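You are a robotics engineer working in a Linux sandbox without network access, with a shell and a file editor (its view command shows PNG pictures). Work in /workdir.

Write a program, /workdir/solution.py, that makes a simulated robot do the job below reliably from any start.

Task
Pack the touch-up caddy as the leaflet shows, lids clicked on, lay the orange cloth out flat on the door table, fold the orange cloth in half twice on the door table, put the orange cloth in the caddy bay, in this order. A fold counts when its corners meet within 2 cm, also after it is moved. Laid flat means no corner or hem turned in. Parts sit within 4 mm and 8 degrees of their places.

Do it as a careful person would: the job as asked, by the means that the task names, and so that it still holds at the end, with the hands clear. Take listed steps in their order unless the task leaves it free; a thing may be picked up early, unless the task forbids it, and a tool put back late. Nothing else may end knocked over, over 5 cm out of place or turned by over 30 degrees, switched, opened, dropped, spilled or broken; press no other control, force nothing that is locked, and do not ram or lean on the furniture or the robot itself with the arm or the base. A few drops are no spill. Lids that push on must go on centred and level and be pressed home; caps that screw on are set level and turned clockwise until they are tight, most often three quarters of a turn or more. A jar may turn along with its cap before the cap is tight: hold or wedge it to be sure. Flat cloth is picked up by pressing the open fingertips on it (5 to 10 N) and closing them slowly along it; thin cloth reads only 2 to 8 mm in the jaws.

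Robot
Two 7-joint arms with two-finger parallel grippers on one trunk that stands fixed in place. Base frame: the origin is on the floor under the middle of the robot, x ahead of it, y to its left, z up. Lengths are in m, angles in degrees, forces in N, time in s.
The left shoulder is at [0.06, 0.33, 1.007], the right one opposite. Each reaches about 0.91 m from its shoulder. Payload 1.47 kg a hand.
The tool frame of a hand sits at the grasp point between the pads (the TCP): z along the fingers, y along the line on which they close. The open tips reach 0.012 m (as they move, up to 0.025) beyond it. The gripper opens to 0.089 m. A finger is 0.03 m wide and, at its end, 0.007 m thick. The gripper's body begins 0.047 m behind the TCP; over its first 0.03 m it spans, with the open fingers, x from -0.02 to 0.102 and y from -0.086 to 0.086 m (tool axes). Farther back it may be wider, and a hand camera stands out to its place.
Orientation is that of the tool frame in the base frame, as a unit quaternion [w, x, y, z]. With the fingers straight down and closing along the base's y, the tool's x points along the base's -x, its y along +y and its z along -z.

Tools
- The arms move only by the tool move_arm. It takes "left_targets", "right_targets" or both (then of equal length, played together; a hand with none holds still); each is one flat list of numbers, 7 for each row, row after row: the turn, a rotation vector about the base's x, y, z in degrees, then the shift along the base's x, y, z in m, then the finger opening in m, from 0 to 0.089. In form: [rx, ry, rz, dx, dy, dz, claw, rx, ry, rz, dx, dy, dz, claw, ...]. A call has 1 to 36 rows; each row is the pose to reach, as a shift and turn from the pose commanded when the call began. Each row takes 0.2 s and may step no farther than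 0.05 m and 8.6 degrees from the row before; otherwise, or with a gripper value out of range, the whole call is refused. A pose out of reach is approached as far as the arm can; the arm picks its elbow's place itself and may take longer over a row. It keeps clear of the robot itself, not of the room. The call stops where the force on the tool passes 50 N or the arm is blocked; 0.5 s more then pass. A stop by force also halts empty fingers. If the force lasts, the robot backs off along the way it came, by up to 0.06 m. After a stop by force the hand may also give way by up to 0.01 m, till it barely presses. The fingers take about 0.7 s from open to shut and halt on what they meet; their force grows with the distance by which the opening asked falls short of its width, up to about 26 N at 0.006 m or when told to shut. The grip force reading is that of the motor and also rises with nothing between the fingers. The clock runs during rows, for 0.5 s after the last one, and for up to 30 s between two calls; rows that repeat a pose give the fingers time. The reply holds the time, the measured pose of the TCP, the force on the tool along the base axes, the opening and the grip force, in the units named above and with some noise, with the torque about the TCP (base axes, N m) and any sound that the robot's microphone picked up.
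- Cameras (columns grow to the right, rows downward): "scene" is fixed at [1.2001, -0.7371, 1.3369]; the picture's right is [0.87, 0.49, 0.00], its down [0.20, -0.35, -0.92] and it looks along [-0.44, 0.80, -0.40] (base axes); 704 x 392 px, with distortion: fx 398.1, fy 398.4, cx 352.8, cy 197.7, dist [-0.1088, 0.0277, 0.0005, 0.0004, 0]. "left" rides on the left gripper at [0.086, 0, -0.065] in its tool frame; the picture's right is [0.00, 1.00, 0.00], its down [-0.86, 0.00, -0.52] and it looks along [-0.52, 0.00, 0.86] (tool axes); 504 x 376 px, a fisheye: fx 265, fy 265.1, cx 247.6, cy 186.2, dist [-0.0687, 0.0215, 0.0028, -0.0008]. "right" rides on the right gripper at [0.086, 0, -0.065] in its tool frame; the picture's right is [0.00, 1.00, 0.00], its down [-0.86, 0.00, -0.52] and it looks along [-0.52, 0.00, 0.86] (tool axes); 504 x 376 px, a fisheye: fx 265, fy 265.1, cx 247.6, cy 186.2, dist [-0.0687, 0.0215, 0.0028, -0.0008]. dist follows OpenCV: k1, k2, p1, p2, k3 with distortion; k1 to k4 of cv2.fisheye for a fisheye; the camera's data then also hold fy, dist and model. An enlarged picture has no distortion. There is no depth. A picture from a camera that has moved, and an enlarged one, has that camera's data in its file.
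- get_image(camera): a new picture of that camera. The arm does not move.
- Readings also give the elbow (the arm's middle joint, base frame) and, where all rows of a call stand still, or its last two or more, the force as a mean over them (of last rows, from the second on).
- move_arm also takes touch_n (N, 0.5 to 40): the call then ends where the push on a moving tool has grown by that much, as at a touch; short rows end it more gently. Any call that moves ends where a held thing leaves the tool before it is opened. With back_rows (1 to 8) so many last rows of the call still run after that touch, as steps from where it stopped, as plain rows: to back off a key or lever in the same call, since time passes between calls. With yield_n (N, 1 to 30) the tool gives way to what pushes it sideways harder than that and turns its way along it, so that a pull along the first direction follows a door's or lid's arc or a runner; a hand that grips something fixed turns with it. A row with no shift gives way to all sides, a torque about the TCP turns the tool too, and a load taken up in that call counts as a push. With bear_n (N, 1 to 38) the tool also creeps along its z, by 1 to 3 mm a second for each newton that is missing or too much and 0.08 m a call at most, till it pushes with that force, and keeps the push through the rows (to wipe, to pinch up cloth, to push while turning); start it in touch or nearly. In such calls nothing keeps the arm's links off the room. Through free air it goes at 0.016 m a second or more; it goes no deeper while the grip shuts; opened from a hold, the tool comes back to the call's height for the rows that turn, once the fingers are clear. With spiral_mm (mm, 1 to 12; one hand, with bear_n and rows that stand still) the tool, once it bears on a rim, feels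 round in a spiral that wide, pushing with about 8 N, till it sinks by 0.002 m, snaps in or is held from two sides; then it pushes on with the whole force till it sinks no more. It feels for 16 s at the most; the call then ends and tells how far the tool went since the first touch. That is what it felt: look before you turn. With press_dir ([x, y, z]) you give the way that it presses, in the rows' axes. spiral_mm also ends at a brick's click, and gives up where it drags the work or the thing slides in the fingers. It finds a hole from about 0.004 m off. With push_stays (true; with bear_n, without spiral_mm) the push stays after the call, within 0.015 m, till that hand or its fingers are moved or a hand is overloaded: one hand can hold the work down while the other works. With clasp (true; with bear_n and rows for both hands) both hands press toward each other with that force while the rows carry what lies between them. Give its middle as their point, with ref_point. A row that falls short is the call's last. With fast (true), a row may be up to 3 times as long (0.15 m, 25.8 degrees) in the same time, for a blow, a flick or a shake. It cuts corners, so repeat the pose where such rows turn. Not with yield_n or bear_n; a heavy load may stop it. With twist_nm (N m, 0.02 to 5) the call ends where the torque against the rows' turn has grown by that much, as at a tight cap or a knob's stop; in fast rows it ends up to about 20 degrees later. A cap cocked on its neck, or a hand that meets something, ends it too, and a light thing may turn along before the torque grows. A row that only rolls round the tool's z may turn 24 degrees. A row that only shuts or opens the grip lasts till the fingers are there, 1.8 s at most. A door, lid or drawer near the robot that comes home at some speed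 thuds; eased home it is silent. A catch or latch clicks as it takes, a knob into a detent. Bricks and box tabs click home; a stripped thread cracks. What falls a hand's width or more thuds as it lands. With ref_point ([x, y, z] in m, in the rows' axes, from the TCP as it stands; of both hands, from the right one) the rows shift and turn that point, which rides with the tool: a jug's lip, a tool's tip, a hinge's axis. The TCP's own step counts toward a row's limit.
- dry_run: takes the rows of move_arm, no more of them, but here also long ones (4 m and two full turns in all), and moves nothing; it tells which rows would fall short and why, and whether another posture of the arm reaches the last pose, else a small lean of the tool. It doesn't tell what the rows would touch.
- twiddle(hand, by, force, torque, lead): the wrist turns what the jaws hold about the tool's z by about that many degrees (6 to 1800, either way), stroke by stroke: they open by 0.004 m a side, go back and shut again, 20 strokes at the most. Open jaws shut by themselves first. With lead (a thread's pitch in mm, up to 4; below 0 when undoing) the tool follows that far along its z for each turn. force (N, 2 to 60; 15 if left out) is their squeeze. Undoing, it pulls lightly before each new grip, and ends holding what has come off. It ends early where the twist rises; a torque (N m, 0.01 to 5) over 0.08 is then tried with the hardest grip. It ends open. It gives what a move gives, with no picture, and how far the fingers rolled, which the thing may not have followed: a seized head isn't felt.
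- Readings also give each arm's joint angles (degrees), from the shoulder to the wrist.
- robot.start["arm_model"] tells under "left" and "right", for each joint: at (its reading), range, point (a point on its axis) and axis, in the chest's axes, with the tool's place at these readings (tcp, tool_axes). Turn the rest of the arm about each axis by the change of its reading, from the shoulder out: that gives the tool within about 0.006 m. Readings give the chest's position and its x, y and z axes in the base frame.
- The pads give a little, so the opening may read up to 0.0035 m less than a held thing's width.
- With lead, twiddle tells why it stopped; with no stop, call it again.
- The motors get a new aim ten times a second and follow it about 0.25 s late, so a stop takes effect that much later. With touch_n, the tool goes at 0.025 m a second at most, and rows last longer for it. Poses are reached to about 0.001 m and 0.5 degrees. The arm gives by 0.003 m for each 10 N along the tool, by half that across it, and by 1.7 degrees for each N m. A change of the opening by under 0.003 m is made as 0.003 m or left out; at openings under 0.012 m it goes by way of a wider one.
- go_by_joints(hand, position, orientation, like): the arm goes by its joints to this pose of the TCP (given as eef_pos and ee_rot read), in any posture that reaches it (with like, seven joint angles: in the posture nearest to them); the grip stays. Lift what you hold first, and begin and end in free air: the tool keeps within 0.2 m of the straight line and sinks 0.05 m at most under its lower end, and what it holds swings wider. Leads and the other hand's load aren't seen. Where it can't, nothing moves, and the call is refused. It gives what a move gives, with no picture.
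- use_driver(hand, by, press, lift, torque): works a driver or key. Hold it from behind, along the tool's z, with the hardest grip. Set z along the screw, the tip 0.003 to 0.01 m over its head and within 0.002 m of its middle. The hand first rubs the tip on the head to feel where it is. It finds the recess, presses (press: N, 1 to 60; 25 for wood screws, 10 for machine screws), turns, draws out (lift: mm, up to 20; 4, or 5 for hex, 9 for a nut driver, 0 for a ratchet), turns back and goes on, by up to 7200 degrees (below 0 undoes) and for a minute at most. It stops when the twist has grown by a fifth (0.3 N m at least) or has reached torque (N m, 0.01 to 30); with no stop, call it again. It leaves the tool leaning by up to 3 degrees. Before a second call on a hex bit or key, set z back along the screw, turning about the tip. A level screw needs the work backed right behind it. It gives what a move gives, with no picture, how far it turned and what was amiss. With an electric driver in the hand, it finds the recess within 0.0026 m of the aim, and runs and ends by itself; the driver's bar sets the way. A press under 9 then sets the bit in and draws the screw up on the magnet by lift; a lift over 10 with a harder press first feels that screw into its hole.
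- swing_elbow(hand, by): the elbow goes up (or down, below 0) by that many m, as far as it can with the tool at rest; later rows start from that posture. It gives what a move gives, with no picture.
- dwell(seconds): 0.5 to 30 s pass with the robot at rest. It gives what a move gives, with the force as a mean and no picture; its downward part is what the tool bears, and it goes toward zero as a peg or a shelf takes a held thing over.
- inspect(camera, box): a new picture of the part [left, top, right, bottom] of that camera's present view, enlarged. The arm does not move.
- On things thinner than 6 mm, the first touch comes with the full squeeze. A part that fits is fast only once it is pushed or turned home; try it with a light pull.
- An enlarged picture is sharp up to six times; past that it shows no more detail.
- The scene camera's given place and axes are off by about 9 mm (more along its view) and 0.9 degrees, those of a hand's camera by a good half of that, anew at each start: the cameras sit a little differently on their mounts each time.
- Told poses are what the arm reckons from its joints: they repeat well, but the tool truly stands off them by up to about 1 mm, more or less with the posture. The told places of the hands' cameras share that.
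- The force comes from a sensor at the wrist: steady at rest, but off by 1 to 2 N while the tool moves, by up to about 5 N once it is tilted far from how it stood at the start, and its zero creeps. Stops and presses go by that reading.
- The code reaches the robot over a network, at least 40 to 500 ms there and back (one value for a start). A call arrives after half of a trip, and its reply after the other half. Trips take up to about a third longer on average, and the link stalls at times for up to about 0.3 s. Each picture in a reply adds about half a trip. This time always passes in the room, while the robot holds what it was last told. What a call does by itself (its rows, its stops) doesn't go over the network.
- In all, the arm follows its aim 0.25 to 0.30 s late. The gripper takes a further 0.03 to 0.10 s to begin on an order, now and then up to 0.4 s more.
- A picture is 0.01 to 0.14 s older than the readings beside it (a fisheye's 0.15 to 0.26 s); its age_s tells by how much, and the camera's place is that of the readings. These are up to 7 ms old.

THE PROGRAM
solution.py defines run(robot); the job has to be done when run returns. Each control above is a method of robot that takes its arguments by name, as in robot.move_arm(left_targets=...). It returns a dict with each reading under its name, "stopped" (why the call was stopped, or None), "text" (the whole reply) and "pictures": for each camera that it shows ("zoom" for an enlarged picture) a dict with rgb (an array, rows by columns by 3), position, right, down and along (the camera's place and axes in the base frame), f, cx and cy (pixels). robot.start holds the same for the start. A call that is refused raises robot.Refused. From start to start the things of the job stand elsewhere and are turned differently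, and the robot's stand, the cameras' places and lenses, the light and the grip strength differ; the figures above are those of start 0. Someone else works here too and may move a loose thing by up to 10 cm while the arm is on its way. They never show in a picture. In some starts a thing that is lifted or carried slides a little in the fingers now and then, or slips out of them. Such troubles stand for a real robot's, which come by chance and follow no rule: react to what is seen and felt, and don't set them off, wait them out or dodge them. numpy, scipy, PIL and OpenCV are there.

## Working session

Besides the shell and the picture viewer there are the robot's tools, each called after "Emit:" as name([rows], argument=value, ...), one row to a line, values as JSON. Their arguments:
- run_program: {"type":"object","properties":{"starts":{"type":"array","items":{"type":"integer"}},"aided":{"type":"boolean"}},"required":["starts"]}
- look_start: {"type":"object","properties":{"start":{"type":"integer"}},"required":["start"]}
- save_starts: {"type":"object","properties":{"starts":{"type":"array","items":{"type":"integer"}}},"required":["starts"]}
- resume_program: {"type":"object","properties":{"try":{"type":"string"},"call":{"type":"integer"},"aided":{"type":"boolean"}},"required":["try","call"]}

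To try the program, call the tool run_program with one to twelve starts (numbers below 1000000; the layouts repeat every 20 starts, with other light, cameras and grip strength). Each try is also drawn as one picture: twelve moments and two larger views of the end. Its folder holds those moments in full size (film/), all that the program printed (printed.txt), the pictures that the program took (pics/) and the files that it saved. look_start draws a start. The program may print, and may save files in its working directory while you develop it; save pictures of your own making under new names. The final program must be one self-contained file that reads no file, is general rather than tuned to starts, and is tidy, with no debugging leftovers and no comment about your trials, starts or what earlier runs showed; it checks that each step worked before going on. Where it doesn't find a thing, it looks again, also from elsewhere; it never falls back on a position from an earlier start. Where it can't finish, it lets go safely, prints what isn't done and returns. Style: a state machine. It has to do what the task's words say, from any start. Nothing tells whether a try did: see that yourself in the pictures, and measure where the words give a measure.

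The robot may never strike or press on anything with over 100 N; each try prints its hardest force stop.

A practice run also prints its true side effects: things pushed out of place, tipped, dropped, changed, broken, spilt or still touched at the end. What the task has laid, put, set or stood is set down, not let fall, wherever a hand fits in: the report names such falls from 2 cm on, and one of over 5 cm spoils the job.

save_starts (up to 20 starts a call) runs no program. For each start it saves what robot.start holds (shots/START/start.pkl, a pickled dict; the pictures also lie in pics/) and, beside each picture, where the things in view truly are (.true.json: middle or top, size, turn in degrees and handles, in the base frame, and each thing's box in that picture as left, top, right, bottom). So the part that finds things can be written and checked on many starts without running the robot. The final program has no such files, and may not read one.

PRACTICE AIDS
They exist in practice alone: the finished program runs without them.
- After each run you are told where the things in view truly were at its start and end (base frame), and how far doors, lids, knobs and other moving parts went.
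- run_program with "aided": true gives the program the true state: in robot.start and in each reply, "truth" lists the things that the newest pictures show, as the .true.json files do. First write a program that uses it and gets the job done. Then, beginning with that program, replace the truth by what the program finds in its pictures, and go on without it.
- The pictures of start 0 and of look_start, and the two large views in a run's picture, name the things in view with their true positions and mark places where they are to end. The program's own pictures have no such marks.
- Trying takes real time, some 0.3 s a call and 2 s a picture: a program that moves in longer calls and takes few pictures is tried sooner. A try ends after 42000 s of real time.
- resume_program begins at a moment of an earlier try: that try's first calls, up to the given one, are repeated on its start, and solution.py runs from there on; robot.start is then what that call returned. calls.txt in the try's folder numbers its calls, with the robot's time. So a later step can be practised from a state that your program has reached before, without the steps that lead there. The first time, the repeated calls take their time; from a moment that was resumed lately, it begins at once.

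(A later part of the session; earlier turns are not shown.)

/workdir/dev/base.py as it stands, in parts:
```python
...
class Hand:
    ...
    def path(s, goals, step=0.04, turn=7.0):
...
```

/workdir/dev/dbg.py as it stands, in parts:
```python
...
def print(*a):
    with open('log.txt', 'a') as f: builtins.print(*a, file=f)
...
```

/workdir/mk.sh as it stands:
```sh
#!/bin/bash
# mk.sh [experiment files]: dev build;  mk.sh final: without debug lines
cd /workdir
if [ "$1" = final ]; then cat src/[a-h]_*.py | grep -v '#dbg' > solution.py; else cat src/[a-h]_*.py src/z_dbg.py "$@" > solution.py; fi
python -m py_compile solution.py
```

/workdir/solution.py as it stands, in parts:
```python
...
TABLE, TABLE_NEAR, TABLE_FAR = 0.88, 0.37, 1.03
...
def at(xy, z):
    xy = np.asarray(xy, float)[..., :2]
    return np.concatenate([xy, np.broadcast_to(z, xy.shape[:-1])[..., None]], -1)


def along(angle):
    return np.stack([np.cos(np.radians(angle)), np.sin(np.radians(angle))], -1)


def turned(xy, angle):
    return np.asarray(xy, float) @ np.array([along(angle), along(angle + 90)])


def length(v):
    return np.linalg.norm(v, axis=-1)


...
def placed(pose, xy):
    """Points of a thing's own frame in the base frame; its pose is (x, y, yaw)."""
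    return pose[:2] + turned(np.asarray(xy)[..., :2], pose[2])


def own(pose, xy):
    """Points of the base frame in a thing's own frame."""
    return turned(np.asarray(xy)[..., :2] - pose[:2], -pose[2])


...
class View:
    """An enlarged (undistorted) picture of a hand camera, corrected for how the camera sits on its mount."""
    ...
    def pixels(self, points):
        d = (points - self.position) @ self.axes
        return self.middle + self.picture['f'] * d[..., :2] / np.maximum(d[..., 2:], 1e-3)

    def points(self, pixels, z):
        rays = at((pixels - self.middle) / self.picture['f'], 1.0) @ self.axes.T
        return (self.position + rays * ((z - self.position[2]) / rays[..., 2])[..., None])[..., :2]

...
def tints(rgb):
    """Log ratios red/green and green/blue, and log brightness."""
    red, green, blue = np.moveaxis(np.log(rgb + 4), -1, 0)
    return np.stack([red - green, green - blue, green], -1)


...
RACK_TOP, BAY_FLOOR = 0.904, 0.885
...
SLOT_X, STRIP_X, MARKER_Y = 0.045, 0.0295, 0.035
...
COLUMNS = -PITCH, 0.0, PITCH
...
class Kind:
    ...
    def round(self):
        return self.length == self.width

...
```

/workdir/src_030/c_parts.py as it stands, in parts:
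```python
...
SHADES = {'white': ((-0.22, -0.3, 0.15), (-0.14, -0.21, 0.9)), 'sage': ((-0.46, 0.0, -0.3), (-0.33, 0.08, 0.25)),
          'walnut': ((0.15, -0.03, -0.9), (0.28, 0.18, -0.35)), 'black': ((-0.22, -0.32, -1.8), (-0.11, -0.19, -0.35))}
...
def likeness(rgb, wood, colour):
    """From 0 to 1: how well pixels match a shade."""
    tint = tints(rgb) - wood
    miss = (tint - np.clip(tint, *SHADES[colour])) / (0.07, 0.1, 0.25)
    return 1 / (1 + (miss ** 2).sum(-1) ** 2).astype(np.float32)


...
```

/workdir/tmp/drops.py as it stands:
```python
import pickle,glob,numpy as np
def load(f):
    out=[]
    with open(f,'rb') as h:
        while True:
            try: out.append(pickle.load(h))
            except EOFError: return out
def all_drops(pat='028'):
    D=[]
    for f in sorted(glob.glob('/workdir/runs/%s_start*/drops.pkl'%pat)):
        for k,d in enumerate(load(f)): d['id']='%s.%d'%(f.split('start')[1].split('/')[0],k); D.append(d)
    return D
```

View /workdir/tmp/z.png

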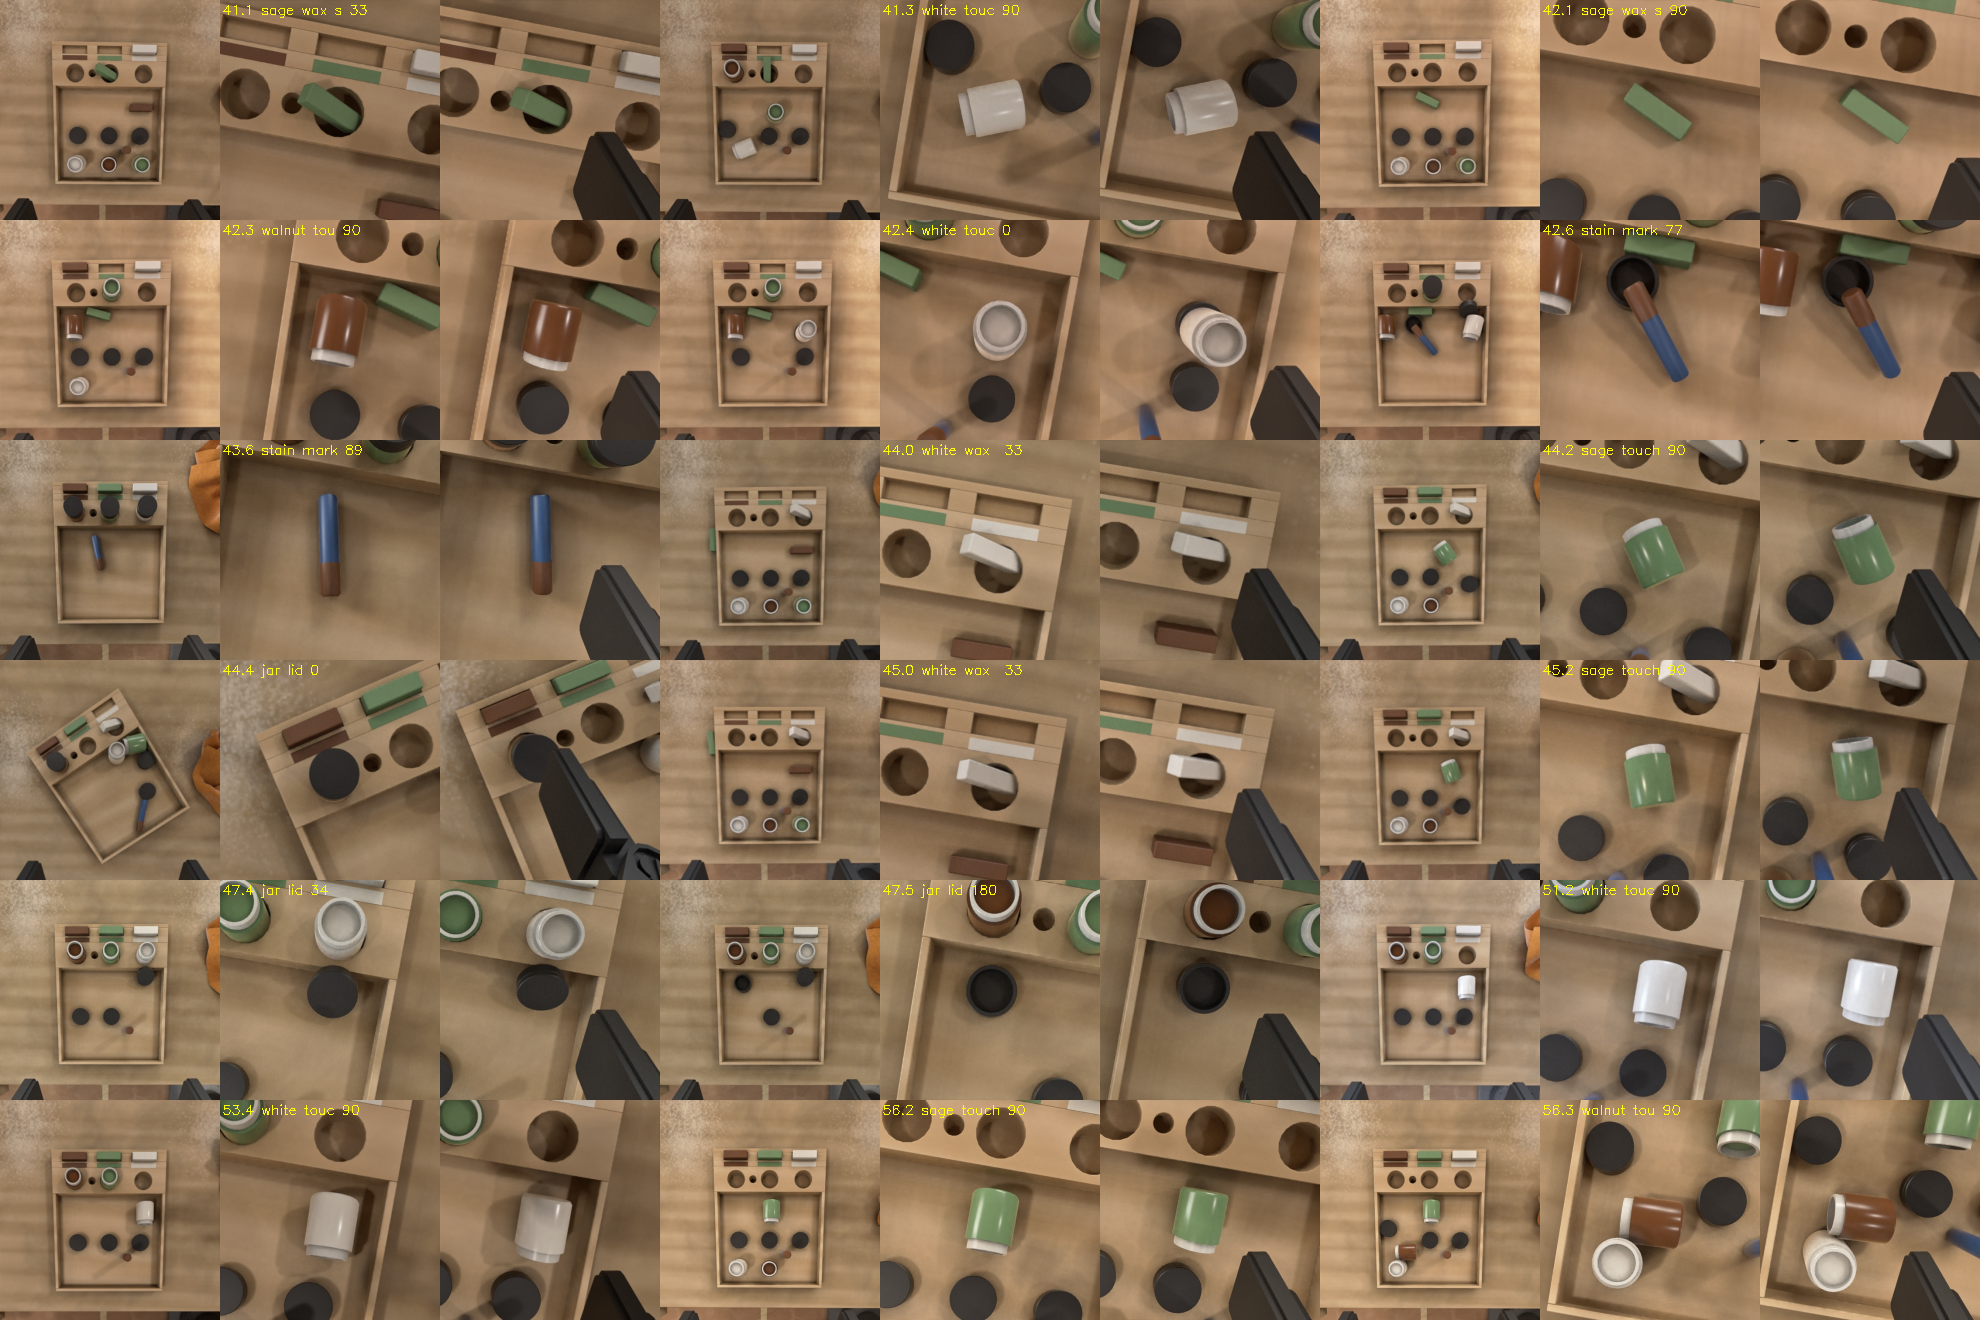

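```bash
cd /workdir; ./mk.sh; cp solution.py tmp/sol.py; cat > tmp/col.py <<'E'
import sys; sys.path.insert(0,'/workdir/tmp')
from drops import *
from sol import *
D=all_drops(); S={}
rng=np.random.default_rng(0)
for d in D:
    T=[t for t in d['things'] if any(k in t['name'] for k in ('jar','stick','marker'))]
    for pic in d['pics'][:3]:
        v=View(pic,d['mount']); lab=np.zeros(pic['rgb'].shape[:2],np.uint8); names=['bg']
        for t in sorted(T,key=lambda t:-length(np.array(t['centre'])-v.position)):
            c=np.array(t['centre']); n=t['name']
            def hull(r,z0,z1): return cv2.convexHull(v.pixels(np.vstack([at(c[:2]+r*along(np.arange(0,360,20)),c[2]+z) for z in (z0,z1)])).astype(np.float32)).round().astype(np.int32)
            def put(h,name): names.append(name); cv2.fillPoly(lab,[h],len(names)-1)
            if t['tilt']>3: put(hull(.045,0,0),'skip'); continue
            if n=='jar lid': put(hull(.0185,-.006,.006),'black')
            elif 'jar' in n: put(hull(.0175,-.0215,.0145),n.split()[0]+'-side'); put(hull(.016,.0145,.0215),'skip')
            elif 'marker' in n: put(hull(.007,-.036,.012),'blue'); put(hull(.0075,.012,.036),'cap')
            else: put(cv2.convexHull(v.pixels(np.array([at(c[:2]+turned((a,b),t['yaw']),c[2]+z) for a in(-.024,.024) for b in(-.007,.007) for z in(-.007,.007)])).astype(np.float32)).round().astype(np.int32),n.split()[0]+'-stick')
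        for y in COLUMNS: put(cv2.convexHull(v.pixels(at(placed(d['rack'],np.array([(STRIP_X+a,y+b) for a in(-.006,.006) for b in(-.027,.027)])),RACK_TOP)).astype(np.float32)).round().astype(np.int32),'skip')
        ti=tints(pic['rgb'].astype(np.float32))-d['wood']
        xy=v.points(np.dstack(np.indices(lab.shape)[::-1]).astype(float),TABLE); inside=(abs(own(d['rack'],xy)-(-.085,0))<(.16,.15)).all(-1)
        for k,n in enumerate(names):
            m=cv2.erode((lab==k).astype(np.uint8),np.ones((5,5),np.uint8))>0
            if k==0: m&=inside
            x=ti[m]
            if len(x): S.setdefault(n,[]).append(x[rng.choice(len(x),3000 if k==0 else min(len(x),60))])
for n,x in sorted(S.items()):
    x=np.vstack(x); print('%-14s'%n,len(x),*[np.percentile(x[:,i],[2,10,50,90,98]).round(2) for i in range(3)])
im=np.full((2,700,900,3),255,np.uint8)
C={'bg':(150,150,150),'black':(0,0,0),'blue':(255,0,0),'cap':(0,0,255),'sage-side':(0,160,0),'sage-stick':(0,255,0),'walnut-side':(0,80,160),'walnut-stick':(0,160,255),'white-side':(255,0,255),'white-stick':(255,200,0)}
for n,c in C.items():
    x=np.vstack(S[n])
    for k,(j,sc,o) in enumerate(((1,-400,330),(2,-190,200))):
        u=np.clip(550+x[:,0]*500,0,899).astype(int); w=np.clip(o+x[:,j]*sc,0,699).astype(int); im[k,w,u]=c
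cv2.imwrite('tmp/z.png',np.hstack(im))
E
python tmp/col.py
```

```text
bg             486000 [-0.07 -0.02  0.    0.04  0.1 ] [-0.14 -0.04  0.    0.06  0.16] [-0.8  -0.37  0.1   0.34  0.43]
black          27240 [-0.17 -0.15 -0.12 -0.08 -0.  ] [-0.27 -0.25 -0.22 -0.17 -0.06] [-1.18 -1.   -0.79 -0.53 -0.4 ]
blue           5705 [-0.4  -0.32 -0.16 -0.06 -0.02] [-0.59 -0.54 -0.38 -0.21 -0.12] [-0.89 -0.67 -0.38 -0.21 -0.09]
cap            8460 [-0.12  0.09  0.18  0.25  0.3 ] [-0.22 -0.08  0.05  0.18  0.27] [-0.95 -0.65 -0.4  -0.23 -0.11]
sage-side      7935 [-0.3  -0.23 -0.12 -0.    0.03] [-0.27 -0.09  0.08  0.18  0.27] [-0.92 -0.6  -0.14  0.11  0.21]
sage-stick     8100 [-0.41 -0.37 -0.35 -0.31 -0.11] [-0.01  0.01  0.04  0.17  0.29] [-0.88 -0.45  0.16  0.31  0.37]
skip           62100 [-0.39 -0.36 -0.13  0.18  0.29] [-0.24 -0.21 -0.02  0.11  0.24] [-1.05 -0.71  0.03  0.5   0.64]
walnut-side    6618 [0.   0.03 0.12 0.21 0.27] [0.   0.03 0.12 0.23 0.35] [-1.13 -0.81 -0.39 -0.07  0.08]
walnut-stick   9720 [0.08 0.12 0.16 0.26 0.36] [-0.08 -0.05  0.01  0.17  0.34] [-1.43 -0.98 -0.41 -0.24 -0.16]
white-side     7549 [-0.16 -0.14 -0.09 -0.01  0.03] [-0.25 -0.21 -0.14 -0.03  0.04] [-0.9  -0.36  0.23  0.49  0.63]
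white-stick    7920 [-0.17 -0.16 -0.15 -0.11 -0.07] [-0.23 -0.22 -0.21 -0.17 -0.11] [-0.27  0.09  0.57  0.71  0.75]
```

View /workdir/tmp/z.png

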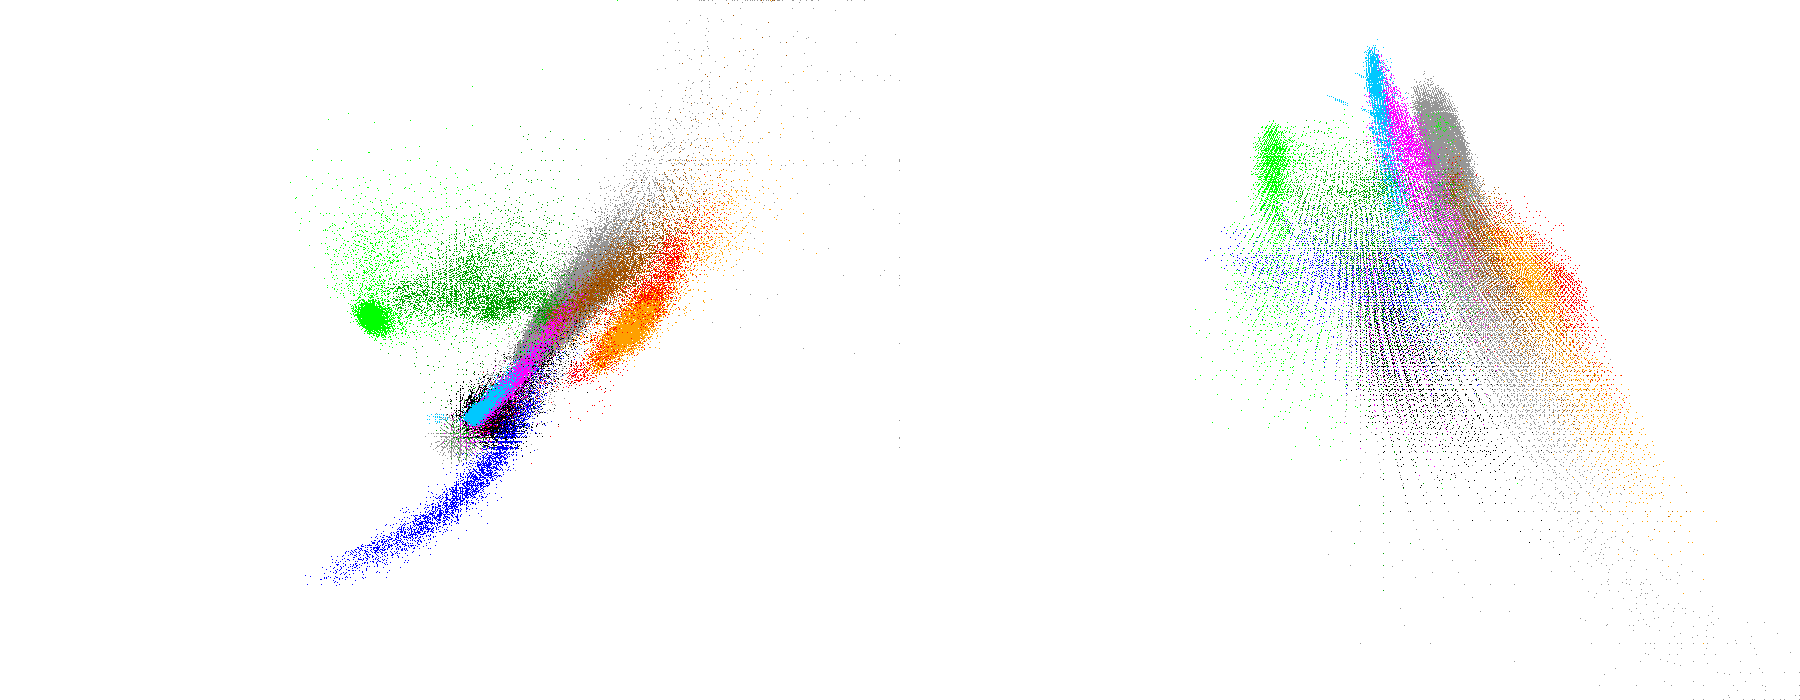

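```bash
cd /workdir; cat > tmp/col2.py <<'E'
import sys; sys.path.insert(0,'/workdir/tmp')
from drops import *
from sol import *
SHADES['blue']=((-0.8,-0.9,-1.0),(-0.2,-0.42,0.2))
C={'black':(0,0,0),'blue':(255,0,0),'sage':(0,200,0),'walnut':(0,80,200),'white':(255,255,255)}
D=[d for d in all_drops() if len(d['pics'])==6]; T=[]
for d in D:
    row=[]
    for k in (1,3,4):
        rgb=d['pics'][k]['rgb'].astype(np.float32); im=np.full(rgb.shape,128.)
        for n,c in C.items(): im+=likeness(rgb,d['wood'],n)[...,None]*(np.array(c)-128)
        row.append(cv2.resize(np.clip(im,0,255).astype(np.uint8),(220,220),interpolation=cv2.INTER_AREA))
    T.append(np.hstack(row))
cv2.imwrite('tmp/z.png',np.vstack([np.hstack(T[i:i+3]) for i in range(0,18,3)]))
E
python tmp/col2.py
```

```text
(no output)
```

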